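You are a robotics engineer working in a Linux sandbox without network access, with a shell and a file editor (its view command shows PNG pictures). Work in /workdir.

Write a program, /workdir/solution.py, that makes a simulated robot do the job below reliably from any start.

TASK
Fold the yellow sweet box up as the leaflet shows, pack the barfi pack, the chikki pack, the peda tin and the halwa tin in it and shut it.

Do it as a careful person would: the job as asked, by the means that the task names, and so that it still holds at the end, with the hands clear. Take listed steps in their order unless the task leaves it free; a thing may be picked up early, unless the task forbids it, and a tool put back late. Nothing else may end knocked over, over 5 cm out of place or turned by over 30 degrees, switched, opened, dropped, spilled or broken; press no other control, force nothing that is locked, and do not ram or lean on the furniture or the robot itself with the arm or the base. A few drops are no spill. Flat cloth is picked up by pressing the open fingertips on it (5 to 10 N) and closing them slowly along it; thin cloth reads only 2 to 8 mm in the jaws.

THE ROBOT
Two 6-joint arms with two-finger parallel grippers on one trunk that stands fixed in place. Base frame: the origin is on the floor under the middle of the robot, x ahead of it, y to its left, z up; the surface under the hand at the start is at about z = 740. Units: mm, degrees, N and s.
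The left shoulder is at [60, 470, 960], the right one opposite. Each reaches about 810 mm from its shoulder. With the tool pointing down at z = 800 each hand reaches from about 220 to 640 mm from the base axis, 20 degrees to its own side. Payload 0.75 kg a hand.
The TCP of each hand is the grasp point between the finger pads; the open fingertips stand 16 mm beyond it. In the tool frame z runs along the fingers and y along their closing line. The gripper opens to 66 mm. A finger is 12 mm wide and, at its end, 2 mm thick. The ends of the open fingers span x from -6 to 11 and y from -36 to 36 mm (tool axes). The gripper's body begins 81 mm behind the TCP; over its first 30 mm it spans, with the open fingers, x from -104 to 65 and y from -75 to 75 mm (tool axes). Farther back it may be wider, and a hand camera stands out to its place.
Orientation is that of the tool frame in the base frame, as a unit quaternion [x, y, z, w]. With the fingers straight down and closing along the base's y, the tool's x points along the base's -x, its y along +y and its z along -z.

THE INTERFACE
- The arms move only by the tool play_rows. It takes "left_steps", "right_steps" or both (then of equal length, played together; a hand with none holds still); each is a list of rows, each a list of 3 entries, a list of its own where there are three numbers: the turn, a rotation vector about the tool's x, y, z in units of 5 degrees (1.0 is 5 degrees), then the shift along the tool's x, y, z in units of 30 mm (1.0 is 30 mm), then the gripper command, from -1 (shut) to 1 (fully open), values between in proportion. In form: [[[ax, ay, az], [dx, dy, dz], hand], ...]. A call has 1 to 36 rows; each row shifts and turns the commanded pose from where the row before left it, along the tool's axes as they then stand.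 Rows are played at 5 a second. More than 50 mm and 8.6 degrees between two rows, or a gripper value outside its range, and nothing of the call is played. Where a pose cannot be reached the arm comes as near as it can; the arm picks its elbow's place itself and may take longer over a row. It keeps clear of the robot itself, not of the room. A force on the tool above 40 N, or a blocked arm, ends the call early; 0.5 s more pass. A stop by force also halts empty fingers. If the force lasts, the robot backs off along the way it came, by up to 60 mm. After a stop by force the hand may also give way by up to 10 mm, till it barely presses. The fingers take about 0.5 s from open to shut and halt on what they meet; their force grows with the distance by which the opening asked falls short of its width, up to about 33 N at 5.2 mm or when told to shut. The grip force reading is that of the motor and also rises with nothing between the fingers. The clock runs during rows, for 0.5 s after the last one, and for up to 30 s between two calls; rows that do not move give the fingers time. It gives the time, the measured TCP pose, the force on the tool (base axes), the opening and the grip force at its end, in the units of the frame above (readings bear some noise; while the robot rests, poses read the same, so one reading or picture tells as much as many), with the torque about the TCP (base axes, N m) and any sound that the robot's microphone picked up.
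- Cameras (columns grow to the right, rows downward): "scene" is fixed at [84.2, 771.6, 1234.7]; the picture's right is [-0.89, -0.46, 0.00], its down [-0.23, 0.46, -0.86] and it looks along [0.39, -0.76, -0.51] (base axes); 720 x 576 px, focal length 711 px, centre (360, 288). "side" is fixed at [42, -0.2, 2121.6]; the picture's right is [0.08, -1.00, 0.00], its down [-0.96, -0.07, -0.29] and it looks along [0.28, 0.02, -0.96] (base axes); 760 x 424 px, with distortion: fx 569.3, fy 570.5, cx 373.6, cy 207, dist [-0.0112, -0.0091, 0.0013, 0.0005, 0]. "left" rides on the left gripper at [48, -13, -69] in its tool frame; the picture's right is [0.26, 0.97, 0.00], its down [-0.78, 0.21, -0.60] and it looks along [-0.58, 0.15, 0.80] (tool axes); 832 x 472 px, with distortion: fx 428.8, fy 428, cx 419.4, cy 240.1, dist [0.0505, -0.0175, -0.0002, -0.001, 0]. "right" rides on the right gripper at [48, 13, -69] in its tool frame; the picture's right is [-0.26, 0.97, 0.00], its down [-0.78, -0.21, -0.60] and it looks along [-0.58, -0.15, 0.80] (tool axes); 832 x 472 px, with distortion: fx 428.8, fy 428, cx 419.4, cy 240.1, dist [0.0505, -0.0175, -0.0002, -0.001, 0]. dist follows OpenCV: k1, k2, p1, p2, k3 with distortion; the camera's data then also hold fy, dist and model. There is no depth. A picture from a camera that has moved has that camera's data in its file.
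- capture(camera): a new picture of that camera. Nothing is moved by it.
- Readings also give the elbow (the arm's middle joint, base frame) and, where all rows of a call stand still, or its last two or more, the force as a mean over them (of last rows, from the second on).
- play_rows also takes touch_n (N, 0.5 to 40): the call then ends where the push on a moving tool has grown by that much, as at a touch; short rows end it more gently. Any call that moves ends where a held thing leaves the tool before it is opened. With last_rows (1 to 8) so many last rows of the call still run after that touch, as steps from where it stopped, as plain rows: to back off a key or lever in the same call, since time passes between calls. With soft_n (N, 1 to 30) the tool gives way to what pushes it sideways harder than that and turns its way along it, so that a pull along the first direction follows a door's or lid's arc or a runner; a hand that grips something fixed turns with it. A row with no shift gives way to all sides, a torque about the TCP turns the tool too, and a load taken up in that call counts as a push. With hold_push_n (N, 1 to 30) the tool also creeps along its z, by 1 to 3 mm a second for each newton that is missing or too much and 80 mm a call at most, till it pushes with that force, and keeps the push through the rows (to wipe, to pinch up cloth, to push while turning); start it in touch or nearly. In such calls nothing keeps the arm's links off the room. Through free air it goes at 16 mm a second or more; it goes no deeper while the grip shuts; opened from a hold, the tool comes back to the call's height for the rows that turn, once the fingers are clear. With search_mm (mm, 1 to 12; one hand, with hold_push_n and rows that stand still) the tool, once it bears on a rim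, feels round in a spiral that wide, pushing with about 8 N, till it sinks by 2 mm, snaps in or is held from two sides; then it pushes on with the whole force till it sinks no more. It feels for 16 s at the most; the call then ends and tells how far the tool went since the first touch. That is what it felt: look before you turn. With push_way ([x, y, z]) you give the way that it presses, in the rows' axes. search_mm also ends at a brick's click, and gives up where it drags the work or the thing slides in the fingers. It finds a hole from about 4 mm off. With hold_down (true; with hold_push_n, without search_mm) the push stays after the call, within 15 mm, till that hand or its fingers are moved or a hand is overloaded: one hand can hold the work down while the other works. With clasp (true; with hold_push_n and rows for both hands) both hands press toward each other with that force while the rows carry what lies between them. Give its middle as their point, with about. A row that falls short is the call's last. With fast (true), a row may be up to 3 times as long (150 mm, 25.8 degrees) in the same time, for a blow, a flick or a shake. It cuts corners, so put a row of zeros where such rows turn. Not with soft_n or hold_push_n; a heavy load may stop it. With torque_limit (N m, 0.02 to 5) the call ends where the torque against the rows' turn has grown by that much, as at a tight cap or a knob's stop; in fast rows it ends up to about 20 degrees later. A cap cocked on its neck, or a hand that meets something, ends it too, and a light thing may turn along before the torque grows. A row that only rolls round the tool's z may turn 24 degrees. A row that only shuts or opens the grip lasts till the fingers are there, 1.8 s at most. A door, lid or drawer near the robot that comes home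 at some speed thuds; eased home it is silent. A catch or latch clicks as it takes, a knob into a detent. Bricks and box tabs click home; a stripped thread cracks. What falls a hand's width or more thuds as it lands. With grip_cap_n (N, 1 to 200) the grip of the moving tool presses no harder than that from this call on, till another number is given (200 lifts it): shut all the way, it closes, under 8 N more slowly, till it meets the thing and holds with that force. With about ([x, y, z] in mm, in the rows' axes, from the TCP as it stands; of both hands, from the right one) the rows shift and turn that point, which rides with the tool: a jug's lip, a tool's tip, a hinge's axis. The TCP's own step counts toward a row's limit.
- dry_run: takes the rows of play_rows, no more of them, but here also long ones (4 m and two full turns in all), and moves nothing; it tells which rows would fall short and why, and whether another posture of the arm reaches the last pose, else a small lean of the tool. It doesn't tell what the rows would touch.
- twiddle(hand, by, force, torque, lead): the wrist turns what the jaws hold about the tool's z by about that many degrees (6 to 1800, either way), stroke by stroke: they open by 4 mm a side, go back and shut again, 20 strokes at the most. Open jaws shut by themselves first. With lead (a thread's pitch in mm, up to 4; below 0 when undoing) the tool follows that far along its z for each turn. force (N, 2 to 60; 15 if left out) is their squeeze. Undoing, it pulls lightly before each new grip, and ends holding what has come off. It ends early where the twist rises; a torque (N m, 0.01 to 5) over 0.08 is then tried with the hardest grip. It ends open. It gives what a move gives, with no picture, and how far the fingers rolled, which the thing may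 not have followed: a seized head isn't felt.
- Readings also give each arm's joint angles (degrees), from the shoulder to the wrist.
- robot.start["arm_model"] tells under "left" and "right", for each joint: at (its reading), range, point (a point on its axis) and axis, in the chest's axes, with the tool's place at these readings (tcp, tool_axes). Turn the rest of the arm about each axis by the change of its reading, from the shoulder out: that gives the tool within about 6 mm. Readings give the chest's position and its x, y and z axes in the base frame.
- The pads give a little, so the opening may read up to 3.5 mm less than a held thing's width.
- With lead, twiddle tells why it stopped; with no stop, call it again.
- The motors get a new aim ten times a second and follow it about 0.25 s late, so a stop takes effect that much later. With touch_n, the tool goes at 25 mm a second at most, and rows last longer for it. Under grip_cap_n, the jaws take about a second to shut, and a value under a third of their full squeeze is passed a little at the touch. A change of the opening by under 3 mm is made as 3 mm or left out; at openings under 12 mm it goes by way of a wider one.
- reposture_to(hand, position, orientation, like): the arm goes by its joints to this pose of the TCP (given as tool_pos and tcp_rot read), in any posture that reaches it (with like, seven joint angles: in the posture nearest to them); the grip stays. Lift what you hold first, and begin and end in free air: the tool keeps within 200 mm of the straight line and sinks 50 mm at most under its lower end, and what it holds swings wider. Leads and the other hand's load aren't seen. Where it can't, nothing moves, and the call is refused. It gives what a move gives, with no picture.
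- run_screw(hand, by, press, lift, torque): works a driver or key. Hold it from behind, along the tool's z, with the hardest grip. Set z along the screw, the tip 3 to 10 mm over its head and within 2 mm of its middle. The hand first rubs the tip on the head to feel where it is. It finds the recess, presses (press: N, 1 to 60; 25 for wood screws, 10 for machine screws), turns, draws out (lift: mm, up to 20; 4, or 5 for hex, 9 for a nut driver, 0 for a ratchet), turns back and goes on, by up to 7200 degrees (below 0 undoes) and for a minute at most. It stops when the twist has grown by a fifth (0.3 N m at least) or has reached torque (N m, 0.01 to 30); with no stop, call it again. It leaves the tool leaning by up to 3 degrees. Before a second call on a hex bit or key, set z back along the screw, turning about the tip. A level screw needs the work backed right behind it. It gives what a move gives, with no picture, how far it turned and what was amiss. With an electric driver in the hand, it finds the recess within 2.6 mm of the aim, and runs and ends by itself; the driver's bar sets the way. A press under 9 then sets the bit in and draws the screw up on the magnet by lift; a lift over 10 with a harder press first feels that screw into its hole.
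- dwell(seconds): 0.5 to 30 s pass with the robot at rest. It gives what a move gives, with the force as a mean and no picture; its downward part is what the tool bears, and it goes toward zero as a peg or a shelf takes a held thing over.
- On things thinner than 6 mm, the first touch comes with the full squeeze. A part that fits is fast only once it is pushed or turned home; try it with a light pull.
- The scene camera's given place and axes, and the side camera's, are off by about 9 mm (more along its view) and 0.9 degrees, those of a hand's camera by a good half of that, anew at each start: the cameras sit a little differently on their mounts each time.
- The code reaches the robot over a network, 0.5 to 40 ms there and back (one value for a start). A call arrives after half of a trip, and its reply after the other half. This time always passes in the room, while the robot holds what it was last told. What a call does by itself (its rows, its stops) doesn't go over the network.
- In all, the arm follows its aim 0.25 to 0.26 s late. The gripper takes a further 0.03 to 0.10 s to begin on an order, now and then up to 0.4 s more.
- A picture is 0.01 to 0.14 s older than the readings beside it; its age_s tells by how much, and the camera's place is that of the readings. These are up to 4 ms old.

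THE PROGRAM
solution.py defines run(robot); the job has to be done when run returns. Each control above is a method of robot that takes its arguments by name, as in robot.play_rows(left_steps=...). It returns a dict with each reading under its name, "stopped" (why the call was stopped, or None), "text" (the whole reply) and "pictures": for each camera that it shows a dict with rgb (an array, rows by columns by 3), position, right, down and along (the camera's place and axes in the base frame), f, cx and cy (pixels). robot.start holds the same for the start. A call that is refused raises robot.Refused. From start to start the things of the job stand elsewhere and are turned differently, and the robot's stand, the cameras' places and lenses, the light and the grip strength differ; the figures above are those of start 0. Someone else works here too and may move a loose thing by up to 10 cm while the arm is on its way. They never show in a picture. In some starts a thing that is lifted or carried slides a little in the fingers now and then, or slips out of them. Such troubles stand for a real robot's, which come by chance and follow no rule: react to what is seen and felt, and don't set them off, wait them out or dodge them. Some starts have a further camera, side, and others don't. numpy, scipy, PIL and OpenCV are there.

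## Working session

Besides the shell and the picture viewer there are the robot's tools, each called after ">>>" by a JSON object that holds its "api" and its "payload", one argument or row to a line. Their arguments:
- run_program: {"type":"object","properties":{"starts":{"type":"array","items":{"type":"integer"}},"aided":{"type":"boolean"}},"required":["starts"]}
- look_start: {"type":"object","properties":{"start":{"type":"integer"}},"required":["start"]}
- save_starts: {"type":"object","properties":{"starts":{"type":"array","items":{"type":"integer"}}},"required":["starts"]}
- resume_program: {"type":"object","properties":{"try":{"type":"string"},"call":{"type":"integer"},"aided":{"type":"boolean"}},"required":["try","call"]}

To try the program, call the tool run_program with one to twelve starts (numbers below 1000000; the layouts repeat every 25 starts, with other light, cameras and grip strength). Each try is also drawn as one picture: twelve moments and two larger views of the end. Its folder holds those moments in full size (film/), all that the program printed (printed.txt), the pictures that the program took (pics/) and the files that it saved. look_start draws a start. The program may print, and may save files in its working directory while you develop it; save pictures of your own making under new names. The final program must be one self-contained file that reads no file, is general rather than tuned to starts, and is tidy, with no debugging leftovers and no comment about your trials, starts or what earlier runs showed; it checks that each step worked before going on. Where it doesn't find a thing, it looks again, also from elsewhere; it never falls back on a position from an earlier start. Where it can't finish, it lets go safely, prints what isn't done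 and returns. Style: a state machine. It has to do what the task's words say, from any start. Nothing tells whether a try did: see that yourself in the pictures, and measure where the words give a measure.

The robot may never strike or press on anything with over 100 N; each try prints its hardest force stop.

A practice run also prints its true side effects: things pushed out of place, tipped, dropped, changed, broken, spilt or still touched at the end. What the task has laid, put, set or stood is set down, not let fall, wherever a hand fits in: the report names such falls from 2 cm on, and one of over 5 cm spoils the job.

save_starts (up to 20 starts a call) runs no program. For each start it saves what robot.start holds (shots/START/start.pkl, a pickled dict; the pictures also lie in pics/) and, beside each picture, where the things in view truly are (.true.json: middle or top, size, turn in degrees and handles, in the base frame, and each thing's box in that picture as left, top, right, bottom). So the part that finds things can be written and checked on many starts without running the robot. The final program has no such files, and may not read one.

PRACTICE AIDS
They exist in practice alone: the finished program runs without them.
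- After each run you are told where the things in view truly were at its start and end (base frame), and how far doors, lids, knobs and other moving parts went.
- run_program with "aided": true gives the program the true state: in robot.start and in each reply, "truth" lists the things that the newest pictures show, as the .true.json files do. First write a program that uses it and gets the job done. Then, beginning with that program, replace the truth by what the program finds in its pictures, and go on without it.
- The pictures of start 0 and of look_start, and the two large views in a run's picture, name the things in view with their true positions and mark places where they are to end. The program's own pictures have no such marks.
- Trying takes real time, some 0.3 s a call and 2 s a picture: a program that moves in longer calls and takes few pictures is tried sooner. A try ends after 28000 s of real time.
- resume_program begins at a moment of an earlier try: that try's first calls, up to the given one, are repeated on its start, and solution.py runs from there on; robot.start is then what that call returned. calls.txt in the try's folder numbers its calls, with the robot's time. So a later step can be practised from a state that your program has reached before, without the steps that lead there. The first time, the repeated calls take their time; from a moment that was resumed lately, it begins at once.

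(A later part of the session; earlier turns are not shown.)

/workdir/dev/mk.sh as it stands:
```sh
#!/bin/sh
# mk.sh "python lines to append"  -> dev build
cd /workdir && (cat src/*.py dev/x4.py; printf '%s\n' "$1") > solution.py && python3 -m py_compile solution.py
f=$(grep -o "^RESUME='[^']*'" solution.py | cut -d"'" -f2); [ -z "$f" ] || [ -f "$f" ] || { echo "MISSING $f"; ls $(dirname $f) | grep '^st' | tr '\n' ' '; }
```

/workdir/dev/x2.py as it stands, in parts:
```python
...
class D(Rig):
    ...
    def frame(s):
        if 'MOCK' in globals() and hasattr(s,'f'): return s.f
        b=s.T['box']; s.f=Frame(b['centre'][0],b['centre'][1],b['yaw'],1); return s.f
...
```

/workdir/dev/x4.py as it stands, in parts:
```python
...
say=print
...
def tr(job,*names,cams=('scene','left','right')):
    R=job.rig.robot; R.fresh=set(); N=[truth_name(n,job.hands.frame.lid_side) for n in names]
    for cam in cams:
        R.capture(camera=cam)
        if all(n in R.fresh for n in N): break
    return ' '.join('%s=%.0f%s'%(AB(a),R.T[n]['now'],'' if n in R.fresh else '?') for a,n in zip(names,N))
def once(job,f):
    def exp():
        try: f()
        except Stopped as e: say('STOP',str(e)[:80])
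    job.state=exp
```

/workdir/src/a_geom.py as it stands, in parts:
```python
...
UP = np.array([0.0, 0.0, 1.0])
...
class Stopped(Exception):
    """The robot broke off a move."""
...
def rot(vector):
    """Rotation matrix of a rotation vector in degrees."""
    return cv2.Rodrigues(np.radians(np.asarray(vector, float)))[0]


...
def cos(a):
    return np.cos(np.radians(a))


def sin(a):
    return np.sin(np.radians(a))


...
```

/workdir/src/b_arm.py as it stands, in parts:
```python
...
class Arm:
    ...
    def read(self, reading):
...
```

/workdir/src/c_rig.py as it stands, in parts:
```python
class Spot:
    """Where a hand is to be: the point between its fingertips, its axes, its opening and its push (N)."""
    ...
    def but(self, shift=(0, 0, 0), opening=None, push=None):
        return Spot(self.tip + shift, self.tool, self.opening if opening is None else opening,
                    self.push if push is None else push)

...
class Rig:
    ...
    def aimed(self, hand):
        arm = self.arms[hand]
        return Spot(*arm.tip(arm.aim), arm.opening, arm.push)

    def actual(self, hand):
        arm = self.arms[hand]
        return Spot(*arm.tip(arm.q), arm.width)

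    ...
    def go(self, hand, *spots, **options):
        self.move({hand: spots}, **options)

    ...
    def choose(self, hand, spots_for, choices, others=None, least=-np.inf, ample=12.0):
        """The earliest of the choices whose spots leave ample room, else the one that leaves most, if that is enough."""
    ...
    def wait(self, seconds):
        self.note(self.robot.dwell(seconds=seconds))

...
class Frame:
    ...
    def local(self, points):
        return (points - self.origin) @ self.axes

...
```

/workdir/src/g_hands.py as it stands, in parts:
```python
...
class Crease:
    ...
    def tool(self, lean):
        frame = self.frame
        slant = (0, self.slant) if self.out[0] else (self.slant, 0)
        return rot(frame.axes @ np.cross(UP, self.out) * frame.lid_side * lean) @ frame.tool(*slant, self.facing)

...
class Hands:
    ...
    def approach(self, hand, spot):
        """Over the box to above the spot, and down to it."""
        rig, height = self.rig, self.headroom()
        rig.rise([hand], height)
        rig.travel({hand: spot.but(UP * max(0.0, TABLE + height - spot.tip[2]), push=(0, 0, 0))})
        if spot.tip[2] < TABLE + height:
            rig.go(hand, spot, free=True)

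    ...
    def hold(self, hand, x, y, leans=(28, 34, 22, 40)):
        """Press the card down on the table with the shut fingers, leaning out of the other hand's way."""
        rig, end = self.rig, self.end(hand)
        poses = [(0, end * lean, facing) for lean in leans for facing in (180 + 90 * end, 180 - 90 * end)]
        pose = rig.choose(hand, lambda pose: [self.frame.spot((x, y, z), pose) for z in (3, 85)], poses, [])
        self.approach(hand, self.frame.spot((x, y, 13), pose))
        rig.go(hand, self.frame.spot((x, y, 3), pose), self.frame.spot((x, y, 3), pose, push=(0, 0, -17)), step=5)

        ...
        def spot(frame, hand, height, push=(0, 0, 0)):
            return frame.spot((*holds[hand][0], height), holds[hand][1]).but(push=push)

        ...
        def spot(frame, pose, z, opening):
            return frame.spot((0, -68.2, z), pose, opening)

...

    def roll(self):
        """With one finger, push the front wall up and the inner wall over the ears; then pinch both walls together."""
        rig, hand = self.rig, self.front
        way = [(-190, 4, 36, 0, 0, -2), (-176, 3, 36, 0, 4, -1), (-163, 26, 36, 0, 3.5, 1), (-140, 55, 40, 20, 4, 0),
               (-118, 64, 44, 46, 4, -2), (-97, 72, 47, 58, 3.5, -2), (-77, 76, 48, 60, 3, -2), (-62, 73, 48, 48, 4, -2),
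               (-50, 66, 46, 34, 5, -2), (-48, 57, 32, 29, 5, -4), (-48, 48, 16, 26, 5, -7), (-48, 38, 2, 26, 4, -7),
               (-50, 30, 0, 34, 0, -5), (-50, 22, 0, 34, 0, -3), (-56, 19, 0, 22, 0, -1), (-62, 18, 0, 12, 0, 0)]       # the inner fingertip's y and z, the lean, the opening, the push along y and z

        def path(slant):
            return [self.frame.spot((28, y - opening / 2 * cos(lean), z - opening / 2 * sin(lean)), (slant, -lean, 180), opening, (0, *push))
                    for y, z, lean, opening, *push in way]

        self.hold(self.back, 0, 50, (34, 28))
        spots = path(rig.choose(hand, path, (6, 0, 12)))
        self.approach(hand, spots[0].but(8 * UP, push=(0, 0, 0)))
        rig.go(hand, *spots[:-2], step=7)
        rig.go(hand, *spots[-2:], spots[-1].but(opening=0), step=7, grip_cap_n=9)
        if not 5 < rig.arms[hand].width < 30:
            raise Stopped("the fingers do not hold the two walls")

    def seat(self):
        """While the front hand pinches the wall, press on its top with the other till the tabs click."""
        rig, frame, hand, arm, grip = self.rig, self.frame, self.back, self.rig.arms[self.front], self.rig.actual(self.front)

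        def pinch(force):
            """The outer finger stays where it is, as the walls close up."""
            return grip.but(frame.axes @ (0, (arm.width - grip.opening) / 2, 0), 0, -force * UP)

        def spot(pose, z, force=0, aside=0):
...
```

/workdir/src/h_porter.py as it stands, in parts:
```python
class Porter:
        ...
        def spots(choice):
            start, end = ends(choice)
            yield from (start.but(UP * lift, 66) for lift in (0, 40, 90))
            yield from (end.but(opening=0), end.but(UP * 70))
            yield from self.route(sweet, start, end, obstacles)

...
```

>>> {"api": "resume_program", "payload": {
  "try": "092_start9",
  "call": 285,
  "aided": true
}}

```text
start 9: the program ran to its end; ended at 769 s after 15 calls; force stops 0; side effects: sweet box is still touched; sweet box front is still touched; sweet box inner is still touched; picture: runs/095_start9/film.png
truly, at the start (base frame, mm): yellow sweet box middle [457.0, -111.0, 741.0], turned -10.0 degrees; barfi pack middle [644.0, -427.0, 751.0], turned 45.0 degrees; yellow sweet box inside top [457.0, -110.0, 743.0], turned -10.0 degrees; chikki pack middle [443.0, -365.0, 750.0], turned -69.0 degrees; peda tin middle [435.0, 243.0, 751.0], turned 167.0 degrees; halwa tin middle [590.0, 332.0, 751.0], turned -38.0 degrees; yellow sweet box wall top middle [435.0, -236.0, 741.0], turned to -0.0 degrees (shut 90.0, open 0.0); yellow sweet box inner wall middle [430.0, -264.0, 741.0], turned to -0.0 degrees (shut 90.0, open 0.0); yellow sweet box front wall middle [440.0, -207.0, 741.0], turned to -0.0 degrees (shut 90.0, open 0.0); yellow sweet box left lid wing middle [396.0, 95.0, 741.0], turned to 0.0 degrees (shut 90.0, open 0.0);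 yellow sweet box left front ear middle [335.0, -189.0, 741.0], turned to -0.0 degrees (shut 90.0, open 0.0); yellow sweet box left back ear middle [369.0, 3.0, 741.0], turned to 0.0 degrees (shut 90.0, open 0.0); yellow sweet box right front ear middle [545.0, -226.0, 741.0], turned to -0.0 degrees (shut 90.0, open 0.0); yellow sweet box left side middle [352.0, -93.0, 741.0], turned to -0.0 degrees (shut 90.0, open 0.0); yellow sweet box lid middle [490.0, 75.0, 741.0], turned to -0.0 degrees (shut 90.0, open 0.0); yellow sweet box right side middle [563.0, -130.0, 741.0], turned to -0.0 degrees (shut 90.0, open 0.0)
truly, at the end (base frame, mm): yellow sweet box middle [398.0, -25.0, 741.0], turned -1.0 degrees; barfi pack middle [644.0, -427.0, 751.0], turned 45.0 degrees; yellow sweet box inside top [398.0, -23.0, 743.0], turned -1.0 degrees; chikki pack middle [443.0, -365.0, 750.0], turned -69.0 degrees; peda tin middle [469.0, 352.0, 751.0], turned 168.0 degrees; halwa tin middle [590.0, 332.0, 751.0], turned -38.0 degrees; yellow sweet box wall top middle [396.0, -92.0, 794.0], turned to 65.2 degrees (shut 90.0, open 0.0); yellow sweet box right front ear middle [448.0, -94.0, 766.0], turned to 90.5 degrees (shut 90.0, open 0.0); yellow sweet box back wall middle [400.0, 73.0, 741.0], turned to 0.2 degrees (shut 90.0, open 0.0); yellow sweet box inner wall middle [397.0, -67.0, 784.0], turned to 51.9 degrees (shut 90.0, open 0.0); yellow sweet box front wall middle [396.0, -96.0, 767.0], turned to 90.5 degrees (shut 90.0, open 0.0); yellow sweet box left back ear middle [347.0, 46.0, 766.0], turned to 86.9 degrees (shut 90.0, open 0.0); yellow sweet box right back ear middle [452.0, 43.0, 766.0], turned to 89.6 degrees (shut 90.0, open 0.0); yellow sweet box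 right side middle [479.0, -27.0, 767.0], turned to 91.5 degrees (shut 90.0, open 0.0); yellow sweet box left front ear middle [345.0, -91.0, 766.0], turned to 90.5 degrees (shut 90.0, open 0.0); yellow sweet box left side middle [317.0, -23.0, 767.0], turned to 91.7 degrees (shut 90.0, open 0.0)
truly, parts that move: yellow sweet box wall top turns from 90 (shut) to 0 (open) degrees: -0 at the start, -0 to 65.2 on the way, 65.2 at the end; yellow sweet box inner wall turns from 90 (shut) to 0 (open) degrees: -0 at the start, -0 to 51.9 on the way, 51.9 at the end; yellow sweet box front wall turns from 90 (shut) to 0 (open) degrees: -0 at the start, -0 to 90.6 on the way, 90.5 at the end; yellow sweet box left lid wing turns from 90 (shut) to 0 (open) degrees: 0 at the start, 0 to 0.6 on the way, 0.6 at the end; yellow sweet box left front ear turns from 90 (shut) to 0 (open) degrees: -0 at the start, -0 to 93 on the way, 90.5 at the end; yellow sweet box left back ear turns from 90 (shut) to 0 (open) degrees: 0 at the start, 0 to 86.9 on the way, 86.9 at the end; yellow sweet box right front ear turns from 90 (shut) to 0 (open) degrees: -0 at the start, -0 to 92.8 on the way, 90.5 at the end; yellow sweet box left side turns from 90 (shut) to 0 (open) degrees: -0 at the start, -0 to 91.9 on the way, 91.7 at the end
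291 [ 32. -79.  76.] w61 g0 [-6. -5.  4.] 0 fr=72 to=12 in=36
293 [ 32. -62.  75.] w48 g0 [-6. -6.  3.] 0 fr=88 to=10 in=32
295 [ 33. -52.  67.] w34 g0 [ -8. -10.   6.] 0 fr=91 to=21 in=46
297 [ 34. -48.  61.] w30 g1 [-6. -7.  7.] 0 fr=91 to=36 in=51
299 [ 32. -46.  49.] w26 g1 [-2. -4.  6.] 0 fr=90 to=65 in=52
until 300
```

```bash
cd /workdir && cat > dev/e42.py <<'EOF'
def prepare(job):
    rig=job.rig; H=job.hands; wait=rig.wait
    def rep():
        ar=rig.arms[H.front]; say(rig.robot.n,H.frame.local(rig.actual(H.front).tip),'w%.0f g%.0f'%(ar.width,ar.squeeze),ar.force.round(),rig.arms[H.back].force.round(),rig.clicks,tr(job,'front','top','inner',cams=(H.front,'scene')))
    def f():
        H.roll(); rep()
        s=rig.aimed(H.front)
        for cap in (15,22,200):
            rig.go(H.front,s,s,s,grip_cap_n=cap); rep()
        rig.go(H.front,s.but(-6*UP),s.but(-6*UP)); rep()
        rig.go(H.front,s.but(push=6*UP),s.but(push=6*UP)); rep()
    once(job,f)
EOF
sh dev/mk.sh "RESUME='/workdir/runs/092_start9/st285.pkl'
$(cat dev/e42.py)"
```

```text
(no output)
```

>>> {"api": "resume_program", "payload": {
  "try": "092_start9",
  "call": 285,
  "aided": true
}}

```text
start 9: the program ran to its end; ended at 778 s after 20 calls; force stops 0; side effects: sweet box is still touched; sweet box front is still touched; sweet box inner is still touched; picture: runs/096_start9/film.png
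truly, at the start (base frame, mm): yellow sweet box middle [457.0, -111.0, 741.0], turned -10.0 degrees; barfi pack middle [644.0, -427.0, 751.0], turned 45.0 degrees; yellow sweet box inside top [457.0, -110.0, 743.0], turned -10.0 degrees; chikki pack middle [443.0, -365.0, 750.0], turned -69.0 degrees; peda tin middle [435.0, 243.0, 751.0], turned 167.0 degrees; halwa tin middle [590.0, 332.0, 751.0], turned -38.0 degrees; yellow sweet box wall top middle [435.0, -236.0, 741.0], turned to -0.0 degrees (shut 90.0, open 0.0); yellow sweet box inner wall middle [430.0, -264.0, 741.0], turned to -0.0 degrees (shut 90.0, open 0.0); yellow sweet box front wall middle [440.0, -207.0, 741.0], turned to -0.0 degrees (shut 90.0, open 0.0); yellow sweet box left lid wing middle [396.0, 95.0, 741.0], turned to 0.0 degrees (shut 90.0, open 0.0); yellow sweet box left front ear middle [335.0, -189.0, 741.0], turned to -0.0 degrees (shut 90.0, open 0.0); yellow sweet box left back ear middle [369.0, 3.0, 741.0], turned to 0.0 degrees (shut 90.0, open 0.0); yellow sweet box right front ear middle [545.0, -226.0, 741.0], turned to -0.0 degrees (shut 90.0, open 0.0); yellow sweet box left side middle [352.0, -93.0, 741.0], turned to -0.0 degrees (shut 90.0, open 0.0); yellow sweet box lid middle [490.0, 75.0, 741.0], turned to -0.0 degrees (shut 90.0, open 0.0); yellow sweet box right side middle [563.0, -130.0, 741.0], turned to -0.0 degrees (shut 90.0, open 0.0)
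truly, at the end (base frame, mm): yellow sweet box middle [398.0, -25.0, 742.0], turned -2.0 degrees; barfi pack middle [644.0, -427.0, 751.0], turned 45.0 degrees; yellow sweet box inside top [398.0, -23.0, 744.0], turned -2.0 degrees; chikki pack middle [443.0, -365.0, 750.0], turned -69.0 degrees; peda tin middle [469.0, 352.0, 751.0], turned 168.0 degrees; halwa tin middle [590.0, 332.0, 751.0], turned -38.0 degrees; yellow sweet box inner wall middle [396.0, -84.0, 770.0], turned to 82.9 degrees (shut 90.0, open 0.0); yellow sweet box front wall middle [396.0, -97.0, 768.0], turned to 88.7 degrees (shut 90.0, open 0.0); yellow sweet box wall top middle [396.0, -94.0, 794.0], turned to 83.0 degrees (shut 90.0, open 0.0); yellow sweet box right front ear middle [447.0, -94.0, 767.0], turned to 89.6 degrees (shut 90.0, open 0.0); yellow sweet box back wall middle [400.0, 72.0, 741.0], turned to 0.8 degrees (shut 90.0, open 0.0); yellow sweet box left back ear middle [347.0, 46.0, 766.0], turned to 86.9 degrees (shut 90.0, open 0.0); yellow sweet box right back ear middle [452.0, 42.0, 766.0], turned to 89.5 degrees (shut 90.0, open 0.0); yellow sweet box left front ear middle [344.0, -92.0, 767.0], turned to 89.6 degrees (shut 90.0, open 0.0); yellow sweet box right side middle [479.0, -27.0, 768.0], turned to 91.5 degrees (shut 90.0, open 0.0); yellow sweet box left side middle [317.0, -22.0, 768.0], turned to 91.5 degrees (shut 90.0, open 0.0)
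truly, parts that move: yellow sweet box wall top turns from 90 (shut) to 0 (open) degrees: -0 at the start, -0 to 97.5 on the way, 83 at the end; yellow sweet box inner wall turns from 90 (shut) to 0 (open) degrees: -0 at the start, -0 to 82.9 on the way, 82.9 at the end; yellow sweet box front wall turns from 90 (shut) to 0 (open) degrees: -0 at the start, -0 to 90.5 on the way, 88.7 at the end; yellow sweet box left lid wing turns from 90 (shut) to 0 (open) degrees: 0 at the start, 0 to 0.6 on the way, 0.6 at the end; yellow sweet box left front ear turns from 90 (shut) to 0 (open) degrees: -0 at the start, -0 to 90 on the way, 89.6 at the end; yellow sweet box left back ear turns from 90 (shut) to 0 (open) degrees: 0 at the start, 0 to 86.9 on the way, 86.9 at the end; yellow sweet box right front ear turns from 90 (shut) to 0 (open) degrees: -0 at the start, -0 to 90 on the way, 89.6 at the end; yellow sweet box left side turns from 90 (shut) to 0 (open) degrees: -0 at the start, -0 to 91.9 on the way, 91.5 at the end
291 roll >> stopped in row 36 (right hand): the held thing left the tool; the commanded pose is now 
294 [ 22.5 -61.5  18.8] w22 g8 [ 8. 12.  0.] [ 3. -5. 21.] 0 fr=89 to=97 in=63
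296 [ 23.3 -62.   19.2] w21 g15 [10. 12. -0.] [ 5. -6. 22.] 0 fr=89 to=94 in=66
298 [ 22.8 -62.5  18.7] w21 g18 [ 8. 11.  0.] [ 4. -5. 22.] 0 fr=89 to=93 in=68
300 [ 22.7 -62.7  19.2] w19 g28 [ 7. 10. -1.] [ 4. -5. 22.] 0 fr=89 to=89 in=74
302 [ 22.8 -62.9  18.8] w19 g27 [-12.  -9.  15.] [ 4. -6. 21.] 0 fr=89 to=87 in=76
304 [ 22.6 -63.4  19.8] w17 g23 [-2. -1. -6.] [ 2. -3. 24.] 0 fr=89 to=83 in=83
DONE 305 t=778 {'bring the box to its place of work': 2, 'prise up the far side': 2, 'fold the far s
```

```bash
cd /workdir && cp -r src /tmp/src_092 && python3 - <<'EOF'
import re
s=open('src/g_hands.py').read()
a=s.index('    def roll(self):'); b=s.index('    def seat(self):')
new='''    def roll(self):
        """With one finger, crease the inner wall, then push it over the ears and down while the other finger keeps the front
        wall up; then pinch both walls together. The finger stays near the edge, so that the wall's top does not fold first."""
        rig, hand = self.rig, self.front
        # The inner fingertip's y and z, the lean, the opening, and the push along y and z.
        creasing = [(-190, 4, 36, 0, 0, -2), (-176, 3, 36, 0, 4, -1), (-163, 26, 36, 0, 3.5, 1), (-146, 40, 22, 0, 4, -1),
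                    (-119, 47, 8, 0, 4, -2)]
        rolling = [(-110, 62, 28, 30, 4, 0), (-94, 72, 44, 56, 3.5, -1), (-76, 75, 48, 60, 3, -2), (-58, 74, 48, 54, 3, -2),
                   (-44, 70, 42, 46, 3, -3), (-35, 64, 32, 45, 3, -4), (-37, 52, 20, 38, 3, -5), (-43, 42, 8, 30, 3, -6),
                   (-48, 34, 0, 26, 2, -6), (-50, 28, 0, 34, 0, -5), (-50, 22, 0, 34, 0, -3)]
        pinching = [(-56, 19, 0, 22, 0, -1), (-62, 18, 0, 12, 0, 0), (-68, 18, 0, 0, 0, 0)]

        def path(slant, way):
            return [self.frame.spot((28, y - opening / 2 * cos(lean), z - opening / 2 * sin(lean)), (slant, -lean, 180), opening, (0, *push))
                    for y, z, lean, opening, *push in way]

        self.hold(self.back, 0, 50, (34, 28))
        slant = rig.choose(hand, lambda slant: path(slant, creasing + rolling + pinching), (6, 0, 12))
        self.approach(hand, path(slant, creasing)[0].but(8 * UP, push=(0, 0, 0)))
        rig.go(hand, *path(slant, creasing), step=7)
        rig.wait(3)
        rig.go(hand, *path(slant, rolling), step=5)
        rig.go(hand, *path(slant, pinching), step=7, grip_cap_n=9)
        if not 5 < rig.arms[hand].width < 30:
            raise Stopped("the fingers do not hold the two walls")

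'''
open('src/g_hands.py','w').write(s[:a]+new+s[b:])
EOF
cat > dev/e43.py <<'EOF'
def prepare(job):
    rig=job.rig; H=job.hands; go=rig.go; roll=H.roll; wait=rig.wait
    def rep(hand):
        A=rig.actual(hand); ar=rig.arms[hand]
        fi=max((H.frame.local(A.tip+g*A.opening/2*A.tool[:,1]) for g in(-1,1)),key=lambda p:p[1])
        say(rig.robot.n,fi.round(),'w%.0f g%.0f'%(ar.width,ar.squeeze),ar.force.round(),rig.clicks,tr(job,'front','top','inner',cams=(hand,'scene')))
    def slow(hand,*spots,**k):
        if len(spots)<10:
            go(hand,*spots,**k)
            if hand==H.front and len(spots)>2: rep(hand)
            return
        for a,b in zip([0]+CUTS,CUTS+[99]):
            go(hand,*spots[a:b],**k); rep(hand)
    def f():
        rig.go=slow; roll(); rig.go=go
        if globals().get('SEAT'): H.seat(); rep(H.front)
    once(job,f)
EOF
sh dev/mk.sh "RESUME='/workdir/runs/092_start9/st285.pkl'
CUTS=[4,6,8]
$(cat dev/e43.py)"
```

```text
(no output)
```

>>> {"api": "resume_program", "payload": {
  "try": "092_start9",
  "call": 285,
  "aided": true
}}

```text
start 9: the program ran to its end; ended at 779 s after 18 calls; force stops 0; side effects: sweet box is still touched; sweet box right front ear is still touched; picture: runs/097_start9/film.png
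truly, at the start (base frame, mm): yellow sweet box middle [457.0, -111.0, 741.0], turned -10.0 degrees; barfi pack middle [644.0, -427.0, 751.0], turned 45.0 degrees; yellow sweet box inside top [457.0, -110.0, 743.0], turned -10.0 degrees; chikki pack middle [443.0, -365.0, 750.0], turned -69.0 degrees; peda tin middle [435.0, 243.0, 751.0], turned 167.0 degrees; halwa tin middle [590.0, 332.0, 751.0], turned -38.0 degrees; yellow sweet box wall top middle [435.0, -236.0, 741.0], turned to -0.0 degrees (shut 90.0, open 0.0); yellow sweet box inner wall middle [430.0, -264.0, 741.0], turned to -0.0 degrees (shut 90.0, open 0.0); yellow sweet box front wall middle [440.0, -207.0, 741.0], turned to -0.0 degrees (shut 90.0, open 0.0); yellow sweet box left lid wing middle [396.0, 95.0, 741.0], turned to 0.0 degrees (shut 90.0, open 0.0); yellow sweet box left front ear middle [335.0, -189.0, 741.0], turned to -0.0 degrees (shut 90.0, open 0.0); yellow sweet box left back ear middle [369.0, 3.0, 741.0], turned to 0.0 degrees (shut 90.0, open 0.0); yellow sweet box right front ear middle [545.0, -226.0, 741.0], turned to -0.0 degrees (shut 90.0, open 0.0); yellow sweet box left side middle [352.0, -93.0, 741.0], turned to -0.0 degrees (shut 90.0, open 0.0); yellow sweet box lid middle [490.0, 75.0, 741.0], turned to -0.0 degrees (shut 90.0, open 0.0); yellow sweet box right side middle [563.0, -130.0, 741.0], turned to -0.0 degrees (shut 90.0, open 0.0)
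truly, at the end (base frame, mm): yellow sweet box middle [404.0, -20.0, 741.0], turned 2.0 degrees; barfi pack middle [644.0, -427.0, 751.0], turned 45.0 degrees; yellow sweet box inside top [404.0, -18.0, 743.0], turned 2.0 degrees; chikki pack middle [443.0, -365.0, 750.0], turned -69.0 degrees; peda tin middle [469.0, 352.0, 751.0], turned 168.0 degrees; halwa tin middle [590.0, 332.0, 751.0], turned -38.0 degrees; yellow sweet box right front ear middle [459.0, -91.0, 767.0], turned to 80.4 degrees (shut 90.0, open 0.0); yellow sweet box front wall middle [407.0, -117.0, 746.0], turned to 9.6 degrees (shut 90.0, open 0.0); yellow sweet box back wall middle [400.0, 77.0, 742.0], turned to 0.5 degrees (shut 90.0, open 0.0); yellow sweet box left back ear middle [349.0, 48.0, 766.0], turned to 86.9 degrees (shut 90.0, open 0.0); yellow sweet box wall top middle [408.0, -145.0, 751.0], turned to 3.1 degrees (shut 90.0, open 0.0); yellow sweet box right back ear middle [454.0, 50.0, 767.0], turned to 89.5 degrees (shut 90.0, open 0.0); yellow sweet box inner wall middle [408.0, -152.0, 776.0], turned to 68.5 degrees (shut 90.0, open 0.0); yellow sweet box left front ear middle [355.0, -91.0, 766.0], turned to 88.7 degrees (shut 90.0, open 0.0); yellow sweet box left side middle [323.0, -23.0, 767.0], turned to 91.8 degrees (shut 90.0, open 0.0); yellow sweet box right side middle [485.0, -17.0, 767.0], turned to 90.3 degrees (shut 90.0, open 0.0)
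truly, parts that move: yellow sweet box wall top turns from 90 (shut) to 0 (open) degrees: -0 at the start, -0 to 16.1 on the way, 3.1 at the end; yellow sweet box inner wall turns from 90 (shut) to 0 (open) degrees: -0 at the start, -0 to 99.4 on the way, 68.5 at the end; yellow sweet box front wall turns from 90 (shut) to 0 (open) degrees: -0 at the start, -0 to 29.4 on the way, 9.6 at the end; yellow sweet box left lid wing turns from 90 (shut) to 0 (open) degrees: 0 at the start, 0 to 0.6 on the way, 0.6 at the end; yellow sweet box left front ear turns from 90 (shut) to 0 (open) degrees: -0 at the start, -0 to 88.8 on the way, 88.7 at the end; yellow sweet box left back ear turns from 90 (shut) to 0 (open) degrees: 0 at the start, 0 to 86.9 on the way, 86.9 at the end; yellow sweet box right front ear turns from 90 (shut) to 0 (open) degrees: -0 at the start, -0 to 87.7 on the way, 80.4 at the end; yellow sweet box left side turns from 90 (shut) to 0 (open) degrees: -0 at the start, -0 to 91.9 on the way, 91.8 at the end
291 [  29. -119.   48.] w0 g25 [-6. -7.  2.] 0 fr=7 to=15 in=87
294 [ 50. -81.  72.] w56 g3 [ -9. -19.   8.] 0 fr=23 to=12 in=86
296 [ 57. -68.  60.] w48 g9 [-11. -22.  10.] 0 fr=29 to=16 in=99
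298 [ 23. -41.  37.] w29 g0 [-6. -6.  2.] 0 fr=10 to=3 in=68
300 [ 28. -53.  18.] w34 g0 [-0.  0.  2.] 0 fr=10 to=3 in=68
302 [ 29. -71.  17.] w0 g23 [ 2.  3. -0.] 0 fr=10 to=3 in=68
303 stopped: the fingers do not hold the two walls
STOP the fingers do not hold the two walls
DONE 303 t=779 {'bring the box to its place of work': 2, 'prise up the far side': 2, 'fold the far s
```

```bash
cd /workdir && python3 - <<'EOF'
s=open('src/g_hands.py').read()
s=s.replace("""(-163, 26, 36, 0, 3.5, 1), (-146, 40, 22, 0, 4, -1),
                    (-119, 47, 8, 0, 4, -2)]
        rolling = [(-110, 62, 28, 30, 4, 0), (-94, 72, 44, 56, 3.5, -1), (-76, 75, 48, 60, 3, -2), (-58, 74, 48, 54, 3, -2),""",
"""(-163, 26, 36, 0, 3.5, 1), (-146, 40, 24, 0, 4, -1),
                    (-131, 47, 16, 0, 4, -2)]
        rolling = [(-118, 60, 32, 30, 4, 0), (-97, 70, 44, 56, 3.5, -1), (-77, 74, 48, 60, 3, -2), (-58, 73, 48, 54, 3, -2),""")
s=s.replace("(-44, 70, 42, 46, 3, -3), (-35, 64, 32, 45, 3, -4)","(-45, 69, 42, 46, 3, -3), (-36, 63, 32, 44, 3, -4)")
open('src/g_hands.py','w').write(s)
EOF
sh dev/mk.sh "RESUME='/workdir/runs/092_start9/st285.pkl'
CUTS=[2,4,6,8]
$(cat dev/e43.py)"
```

```text
(no output)
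```

>>> {"api": "resume_program", "payload": {
  "try": "092_start9",
  "call": 285,
  "aided": true
}}

```text
start 9: the program ran to its end; ended at 780 s after 20 calls; force stops 0; side effects: sweet box is still touched; sweet box right front ear is still touched; picture: runs/098_start9/film.png
truly, at the start (base frame, mm): yellow sweet box middle [457.0, -111.0, 741.0], turned -10.0 degrees; barfi pack middle [644.0, -427.0, 751.0], turned 45.0 degrees; yellow sweet box inside top [457.0, -110.0, 743.0], turned -10.0 degrees; chikki pack middle [443.0, -365.0, 750.0], turned -69.0 degrees; peda tin middle [435.0, 243.0, 751.0], turned 167.0 degrees; halwa tin middle [590.0, 332.0, 751.0], turned -38.0 degrees; yellow sweet box wall top middle [435.0, -236.0, 741.0], turned to -0.0 degrees (shut 90.0, open 0.0); yellow sweet box inner wall middle [430.0, -264.0, 741.0], turned to -0.0 degrees (shut 90.0, open 0.0); yellow sweet box front wall middle [440.0, -207.0, 741.0], turned to -0.0 degrees (shut 90.0, open 0.0); yellow sweet box left lid wing middle [396.0, 95.0, 741.0], turned to 0.0 degrees (shut 90.0, open 0.0); yellow sweet box left front ear middle [335.0, -189.0, 741.0], turned to -0.0 degrees (shut 90.0, open 0.0); yellow sweet box left back ear middle [369.0, 3.0, 741.0], turned to 0.0 degrees (shut 90.0, open 0.0); yellow sweet box right front ear middle [545.0, -226.0, 741.0], turned to -0.0 degrees (shut 90.0, open 0.0); yellow sweet box left side middle [352.0, -93.0, 741.0], turned to -0.0 degrees (shut 90.0, open 0.0); yellow sweet box lid middle [490.0, 75.0, 741.0], turned to -0.0 degrees (shut 90.0, open 0.0); yellow sweet box right side middle [563.0, -130.0, 741.0], turned to -0.0 degrees (shut 90.0, open 0.0)
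truly, at the end (base frame, mm): yellow sweet box middle [397.0, -25.0, 741.0], turned -2.0 degrees; barfi pack middle [644.0, -427.0, 751.0], turned 45.0 degrees; yellow sweet box inside top [397.0, -24.0, 743.0], turned -2.0 degrees; chikki pack middle [443.0, -365.0, 750.0], turned -69.0 degrees; peda tin middle [469.0, 352.0, 751.0], turned 168.0 degrees; halwa tin middle [590.0, 332.0, 751.0], turned -38.0 degrees; yellow sweet box right front ear middle [446.0, -96.0, 766.0], turned to 87.7 degrees (shut 90.0, open 0.0); yellow sweet box back wall middle [400.0, 72.0, 741.0], turned to 0.2 degrees (shut 90.0, open 0.0); yellow sweet box front wall middle [393.0, -122.0, 742.0], turned to -0.0 degrees (shut 90.0, open 0.0); yellow sweet box left back ear middle [347.0, 46.0, 766.0], turned to 86.9 degrees (shut 90.0, open 0.0); yellow sweet box right back ear middle [452.0, 41.0, 766.0], turned to 89.6 degrees (shut 90.0, open 0.0); yellow sweet box wall top middle [392.0, -151.0, 742.0], turned to 3.7 degrees (shut 90.0, open 0.0); yellow sweet box inner wall middle [392.0, -162.0, 766.0], turned to 67.9 degrees (shut 90.0, open 0.0); yellow sweet box left front ear middle [343.0, -92.0, 766.0], turned to 88.8 degrees (shut 90.0, open 0.0); yellow sweet box right side middle [478.0, -28.0, 767.0], turned to 91.1 degrees (shut 90.0, open 0.0); yellow sweet box left side middle [316.0, -22.0, 767.0], turned to 91.8 degrees (shut 90.0, open 0.0)
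truly, parts that move: yellow sweet box wall top turns from 90 (shut) to 0 (open) degrees: -0 at the start, -0 to 14.9 on the way, 3.7 at the end; yellow sweet box inner wall turns from 90 (shut) to 0 (open) degrees: -0 at the start, -0 to 129.2 on the way, 67.9 at the end; yellow sweet box front wall turns from 90 (shut) to 0 (open) degrees: -0 at the start, -0 to 5.4 on the way, -0 at the end; yellow sweet box left lid wing turns from 90 (shut) to 0 (open) degrees: 0 at the start, 0 to 0.6 on the way, 0.6 at the end; yellow sweet box left front ear turns from 90 (shut) to 0 (open) degrees: -0 at the start, -0 to 88.8 on the way, 88.8 at the end; yellow sweet box left back ear turns from 90 (shut) to 0 (open) degrees: 0 at the start, 0 to 86.9 on the way, 86.9 at the end; yellow sweet box right front ear turns from 90 (shut) to 0 (open) degrees: -0 at the start, -0 to 89.1 on the way, 87.7 at the end; yellow sweet box left side turns from 90 (shut) to 0 (open) degrees: -0 at the start, -0 to 91.9 on the way, 91.8 at the end
291 [  28. -130.   48.] w0 g25 [-6. -6.  2.] 0 fr=5 to=15 in=72
294 [ 31. -97.  72.] w56 g1 [ 1. -1.  3.] 0 fr=0 to=8 in=68
296 [ 33. -62.  72.] w54 g1 [-6. -7.  4.] 0 fr=5 to=12 in=129
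298 [ 25. -35.  58.] w44 g0 [-6. -6.  2.] 0 fr=-0 to=4 in=68
300 [ 22. -41.  36.] w30 g0 [-7. -8.  2.] 0 fr=-0 to=4 in=68
302 [ 28. -54.  18.] w34 g0 [1. 1. 3.] 0 fr=-0 to=4 in=68
304 [ 29. -69.  16.] w2 g12 [3. 3. 0.] 0 fr=-0 to=4 in=68
305 stopped: the fingers do not hold the two walls
STOP the fingers do not hold the two walls
DONE 305 t=780 {'bring the box to its place of work': 2, 'prise up the far side': 2, 'fold the far s
```

```bash
cd /workdir && python3 - <<'EOF'
s=open('src/g_hands.py').read()
a=s.index('    def roll(self):'); b=s.index('    def seat(self):')
new='''    def roll(self):
        """With one finger, push the front wall up and the inner wall over the ears, while the other finger keeps the front
        wall upright; then pinch both walls together. Pushed near its crease, the inner wall would fold the wall's top instead."""
        rig, hand = self.rig, self.front
        # The inner fingertip's y and z, the lean, the opening, and the push along y and z.
        rolling = [(-190, 4, 36, 0, 0, -2), (-176, 3, 36, 0, 4, -1), (-163, 26, 36, 0, 3.5, 1), (-140, 55, 40, 20, 4, 0),
                   (-118, 64, 44, 46, 4, -2), (-97, 72, 47, 58, 3.5, -2), (-77, 76, 48, 60, 3, -2), (-60, 76, 49, 48, 3, -2),
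                   (-39, 79, 46, 50, 3, -2), (-35, 66, 33, 45, 2, -4), (-38, 52, 20, 37, 2, -5), (-44, 42, 8, 29, 2, -6),
                   (-49, 35, 0, 25, 2, -6), (-50, 28, 0, 34, 0, -5), (-50, 22, 0, 34, 0, -3)]
        pinching = [(-56, 19, 0, 22, 0, -1), (-62, 18, 0, 12, 0, 0), (-68, 18, 0, 0, 0, 0)]

        def path(slant, way):
            return [self.frame.spot((28, y - opening / 2 * cos(lean), z - opening / 2 * sin(lean)), (slant, -lean, 180), opening, (0, *push))
                    for y, z, lean, opening, *push in way]

        self.hold(self.back, 0, 50, (34, 28))
        slant = rig.choose(hand, lambda slant: path(slant, rolling + pinching), (6, 0, 12))
        self.approach(hand, path(slant, rolling)[0].but(8 * UP, push=(0, 0, 0)))
        rig.go(hand, *path(slant, rolling), step=STEP)
        rig.go(hand, *path(slant, pinching), step=7, grip_cap_n=9)
        if not 5 < rig.arms[hand].width < 30:
            raise Stopped("the fingers do not hold the two walls")

'''
open('src/g_hands.py','w').write(s[:a]+new+s[b:])
EOF
sh dev/mk.sh "RESUME='/workdir/runs/092_start9/st285.pkl'
CUTS=[9,10,11,13]; STEP=7
$(cat dev/e43.py)"
```

```text
(no output)
```

>>> {"api": "resume_program", "payload": {
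  "try": "092_start9",
  "call": 285,
  "aided": true
}}

```text
start 9: the program ran to its end; ended at 773 s after 17 calls; force stops 0; side effects: sweet box is still touched; sweet box front is still touched; sweet box inner is still touched; picture: runs/099_start9/film.png
truly, at the start (base frame, mm): yellow sweet box middle [457.0, -111.0, 741.0], turned -10.0 degrees; barfi pack middle [644.0, -427.0, 751.0], turned 45.0 degrees; yellow sweet box inside top [457.0, -110.0, 743.0], turned -10.0 degrees; chikki pack middle [443.0, -365.0, 750.0], turned -69.0 degrees; peda tin middle [435.0, 243.0, 751.0], turned 167.0 degrees; halwa tin middle [590.0, 332.0, 751.0], turned -38.0 degrees; yellow sweet box wall top middle [435.0, -236.0, 741.0], turned to -0.0 degrees (shut 90.0, open 0.0); yellow sweet box inner wall middle [430.0, -264.0, 741.0], turned to -0.0 degrees (shut 90.0, open 0.0); yellow sweet box front wall middle [440.0, -207.0, 741.0], turned to -0.0 degrees (shut 90.0, open 0.0); yellow sweet box left lid wing middle [396.0, 95.0, 741.0], turned to 0.0 degrees (shut 90.0, open 0.0); yellow sweet box left front ear middle [335.0, -189.0, 741.0], turned to -0.0 degrees (shut 90.0, open 0.0); yellow sweet box left back ear middle [369.0, 3.0, 741.0], turned to 0.0 degrees (shut 90.0, open 0.0); yellow sweet box right front ear middle [545.0, -226.0, 741.0], turned to -0.0 degrees (shut 90.0, open 0.0); yellow sweet box left side middle [352.0, -93.0, 741.0], turned to -0.0 degrees (shut 90.0, open 0.0); yellow sweet box lid middle [490.0, 75.0, 741.0], turned to -0.0 degrees (shut 90.0, open 0.0); yellow sweet box right side middle [563.0, -130.0, 741.0], turned to -0.0 degrees (shut 90.0, open 0.0)
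truly, at the end (base frame, mm): yellow sweet box middle [398.0, -25.0, 741.0], turned -2.0 degrees; barfi pack middle [644.0, -427.0, 751.0], turned 45.0 degrees; yellow sweet box inside top [398.0, -23.0, 743.0], turned -2.0 degrees; chikki pack middle [443.0, -365.0, 750.0], turned -69.0 degrees; peda tin middle [469.0, 352.0, 751.0], turned 168.0 degrees; halwa tin middle [590.0, 332.0, 751.0], turned -38.0 degrees; yellow sweet box inner wall middle [396.0, -84.0, 776.0], turned to 137.4 degrees (shut 90.0, open 0.0); yellow sweet box right front ear middle [447.0, -95.0, 766.0], turned to 90.1 degrees (shut 90.0, open 0.0); yellow sweet box front wall middle [396.0, -96.0, 767.0], turned to 90.5 degrees (shut 90.0, open 0.0); yellow sweet box wall top middle [396.0, -95.0, 796.0], turned to 17.9 degrees (shut 90.0, open 0.0); yellow sweet box back wall middle [400.0, 72.0, 741.0], turned to 0.2 degrees (shut 90.0, open 0.0); yellow sweet box left back ear middle [348.0, 46.0, 766.0], turned to 86.9 degrees (shut 90.0, open 0.0); yellow sweet box right back ear middle [452.0, 42.0, 766.0], turned to 89.6 degrees (shut 90.0, open 0.0); yellow sweet box left front ear middle [344.0, -92.0, 766.0], turned to 90.1 degrees (shut 90.0, open 0.0); yellow sweet box right side middle [478.0, -27.0, 767.0], turned to 91.6 degrees (shut 90.0, open 0.0); yellow sweet box left side middle [317.0, -23.0, 767.0], turned to 91.8 degrees (shut 90.0, open 0.0)
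truly, parts that move: yellow sweet box wall top turns from 90 (shut) to 0 (open) degrees: -0 at the start, -0 to 18.4 on the way, 17.9 at the end; yellow sweet box inner wall turns from 90 (shut) to 0 (open) degrees: -0 at the start, -0 to 138.4 on the way, 137.4 at the end; yellow sweet box front wall turns from 90 (shut) to 0 (open) degrees: -0 at the start, -0 to 90.5 on the way, 90.5 at the end; yellow sweet box left lid wing turns from 90 (shut) to 0 (open) degrees: 0 at the start, 0 to 0.6 on the way, 0.6 at the end; yellow sweet box left front ear turns from 90 (shut) to 0 (open) degrees: -0 at the start, -0 to 90.1 on the way, 90.1 at the end; yellow sweet box left back ear turns from 90 (shut) to 0 (open) degrees: 0 at the start, 0 to 86.9 on the way, 86.9 at the end; yellow sweet box right front ear turns from 90 (shut) to 0 (open) degrees: -0 at the start, -0 to 90.1 on the way, 90.1 at the end; yellow sweet box left side turns from 90 (shut) to 0 (open) degrees: -0 at the start, -0 to 91.9 on the way, 91.8 at the end
291 [ 33. -42.  80.] w51 g0 [-7. -7.  4.] 0 fr=90 to=14 in=42
293 [ 33. -37.  67.] w46 g1 [-6. -5.  5.] 0 fr=90 to=18 in=61
295 [ 33. -39.  51.] w38 g1 [-2. -4.  5.] 0 fr=90 to=18 in=91
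297 [ 30. -50.  34.] w23 g1 [-6. -6.  5.] 0 fr=89 to=14 in=131
299 [ 27. -49.  23.] w34 g1 [-0.  1.  6.] 0 fr=90 to=14 in=138
301 [ 26. -51.  23.] w22 g7 [ 8. 12.  0.] 0 fr=90 to=18 in=137
DONE 302 t=773 {'bring the box to its place of work': 2, 'prise up the far side': 2, 'fold the far s
```

```bash
cd /workdir && sed -i 's/step=STEP/step=6/' src/g_hands.py && sh dev/mk.sh "RESUME='/workdir/runs/092_start9/st370.pkl'
CUTS=[9,10,11,13]; SEAT=1
$(cat dev/e43.py)"; for r in 083_start0 084_start8 092_start12 092_start17 084_start3 092_start11; do grep -H "== roll_front" runs/$r/trace.txt; done
```

```text
runs/083_start0/trace.txt:239 == roll_front t=622
runs/084_start8/trace.txt:246 == roll_front t=648
runs/092_start12/trace.txt:315 == roll_front t=791
runs/092_start17/trace.txt:287 == roll_front t=705
runs/084_start3/trace.txt:280 == roll_front t=707
runs/084_start3/trace.txt:365 == roll_front t=882
runs/092_start11/trace.txt:255 == roll_front t=660
```

>>> {"api": "resume_program", "payload": {
  "try": "092_start9",
  "call": 370,
  "aided": true
}}

```text
start 9: the program ran to its end; ended at 981 s after 78 calls; force stops 1, the hardest at 41 N; side effects: sweet box front is still touched; sweet box inner is still touched; picture: runs/100_start9/film.png
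truly, at the start (base frame, mm): yellow sweet box middle [457.0, -111.0, 741.0], turned -10.0 degrees; barfi pack middle [644.0, -427.0, 751.0], turned 45.0 degrees; yellow sweet box inside top [457.0, -110.0, 743.0], turned -10.0 degrees; chikki pack middle [443.0, -365.0, 750.0], turned -69.0 degrees; peda tin middle [435.0, 243.0, 751.0], turned 167.0 degrees; halwa tin middle [590.0, 332.0, 751.0], turned -38.0 degrees; yellow sweet box wall top middle [435.0, -236.0, 741.0], turned to -0.0 degrees (shut 90.0, open 0.0); yellow sweet box inner wall middle [430.0, -264.0, 741.0], turned to -0.0 degrees (shut 90.0, open 0.0); yellow sweet box front wall middle [440.0, -207.0, 741.0], turned to -0.0 degrees (shut 90.0, open 0.0); yellow sweet box left lid wing middle [396.0, 95.0, 741.0], turned to 0.0 degrees (shut 90.0, open 0.0); yellow sweet box left front ear middle [335.0, -189.0, 741.0], turned to -0.0 degrees (shut 90.0, open 0.0); yellow sweet box left back ear middle [369.0, 3.0, 741.0], turned to 0.0 degrees (shut 90.0, open 0.0); yellow sweet box right front ear middle [545.0, -226.0, 741.0], turned to -0.0 degrees (shut 90.0, open 0.0); yellow sweet box left side middle [352.0, -93.0, 741.0], turned to -0.0 degrees (shut 90.0, open 0.0); yellow sweet box lid middle [490.0, 75.0, 741.0], turned to -0.0 degrees (shut 90.0, open 0.0); yellow sweet box right side middle [563.0, -130.0, 741.0], turned to -0.0 degrees (shut 90.0, open 0.0)
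truly, at the end (base frame, mm): yellow sweet box middle [404.0, -17.0, 741.0], turned -4.0 degrees; barfi pack middle [644.0, -427.0, 751.0], turned 45.0 degrees; yellow sweet box inside top [404.0, -15.0, 743.0], turned -4.0 degrees; chikki pack middle [443.0, -365.0, 750.0], turned -69.0 degrees; peda tin middle [469.0, 352.0, 751.0], turned 168.0 degrees; halwa tin middle [590.0, 332.0, 751.0], turned -38.0 degrees; yellow sweet box right front ear middle [450.0, -89.0, 766.0], turned to 89.6 degrees (shut 90.0, open 0.0); yellow sweet box inner wall middle [399.0, -73.0, 768.0], turned to 62.6 degrees (shut 90.0, open 0.0); yellow sweet box front wall middle [398.0, -89.0, 767.0], turned to 88.8 degrees (shut 90.0, open 0.0); yellow sweet box wall top middle [398.0, -86.0, 792.0], turned to 96.8 degrees (shut 90.0, open 0.0); yellow sweet box left front ear middle [347.0, -81.0, 766.0], turned to 89.6 degrees (shut 90.0, open 0.0); yellow sweet box right side middle [484.0, -23.0, 767.0], turned to 91.5 degrees (shut 90.0, open 0.0); yellow sweet box left side middle [323.0, -10.0, 767.0], turned to 91.4 degrees (shut 90.0, open 0.0); yellow sweet box right back ear middle [461.0, 48.0, 766.0], turned to 88.9 degrees (shut 90.0, open 0.0); yellow sweet box left back ear middle [357.0, 57.0, 766.0], turned to 86.3 degrees (shut 90.0, open 0.0); yellow sweet box back wall middle [411.0, 80.0, 741.0], turned to -0.0 degrees (shut 90.0, open 0.0)
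truly, parts that move: yellow sweet box wall top turns from 90 (shut) to 0 (open) degrees: -0 at the start, -0 to 97.5 on the way, 96.8 at the end; yellow sweet box inner wall turns from 90 (shut) to 0 (open) degrees: -0 at the start, -0 to 63.4 on the way, 62.6 at the end; yellow sweet box front wall turns from 90 (shut) to 0 (open) degrees: -0 at the start, -0 to 90.5 on the way, 88.8 at the end; yellow sweet box left lid wing turns from 90 (shut) to 0 (open) degrees: 0 at the start, 0 to 0.5 on the way, 0.5 at the end; yellow sweet box left front ear turns from 90 (shut) to 0 (open) degrees: -0 at the start, -0 to 91 on the way, 89.6 at the end; yellow sweet box left back ear turns from 90 (shut) to 0 (open) degrees: 0 at the start, 0 to 86.9 on the way, 86.3 at the end; yellow sweet box right front ear turns from 90 (shut) to 0 (open) degrees: -0 at the start, -0 to 90.9 on the way, 89.6 at the end; yellow sweet box left side turns from 90 (shut) to 0 (open) degrees: -0 at the start, -0 to 91.5 on the way, 91.4 at the end
376 [ 31. -41.  76.] w51 g0 [-5. -5.  2.] 0 fr=86 to=57 in=36
378 [ 31. -39.  62.] w45 g0 [-8. -8.  2.] 0 fr=84 to=57 in=36
380 [ 29. -41.  47.] w37 g0 [-7. -8.  3.] 0 fr=86 to=73 in=40
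382 [ 28. -50.  33.] w24 g1 [-6. -9.  5.] 0 fr=89 to=96 in=50
384 [ 26. -51.  19.] w34 g0 [-7. -6.  4.] 0 fr=89 to=97 in=62
386 [ 26. -52.  19.] w22 g8 [4. 7. 0.] 0 fr=89 to=97 in=63
448 seat >> stopped in row 2 (left hand): the force on the tool passed its limit at 41 N (the readin
STOP stopped in row 2 (left hand): the force on the tool passed its limit at 41 N (th
DONE 448 t=982 {'bring the box to its place of work': 2, 'prise up the far side': 2, 'fold the far s
```

```bash
cd /workdir && cat > dev/e44.py <<'EOF'
def prepare(job):
    rig=job.rig; H=job.hands; wait=rig.wait
    def rep():
        ar=rig.arms[H.front]; say(rig.robot.n,H.frame.local(rig.actual(H.front).tip),'w%.0f g%.0f'%(ar.width,ar.squeeze),ar.force.round(),rig.arms[H.back].force.round(),rig.clicks,tr(job,'front','top','inner',cams=(H.front,'scene')))
    def f():
        H.roll(); rep()
        s=rig.actual(H.front).but(opening=0)
        rig.go(H.front,s,s,grip_cap_n=200); rep()
        ax=H.frame.axes[:,0]*H.frame.lid_side
        for lean in (6,12,18,6,18,0):
            t=Spot(s.tip+H.frame.axes@(0,(rig.arms[H.front].width-22)/2,0),rot(ax*lean)@s.tool,0)
            rig.go(H.front,t,t); say(lean,end=' '); rep()
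    once(job,f)
EOF
sh dev/mk.sh "RESUME='/workdir/runs/092_start9/st370.pkl'
$(cat dev/e44.py)"
```

```text
(no output)
```

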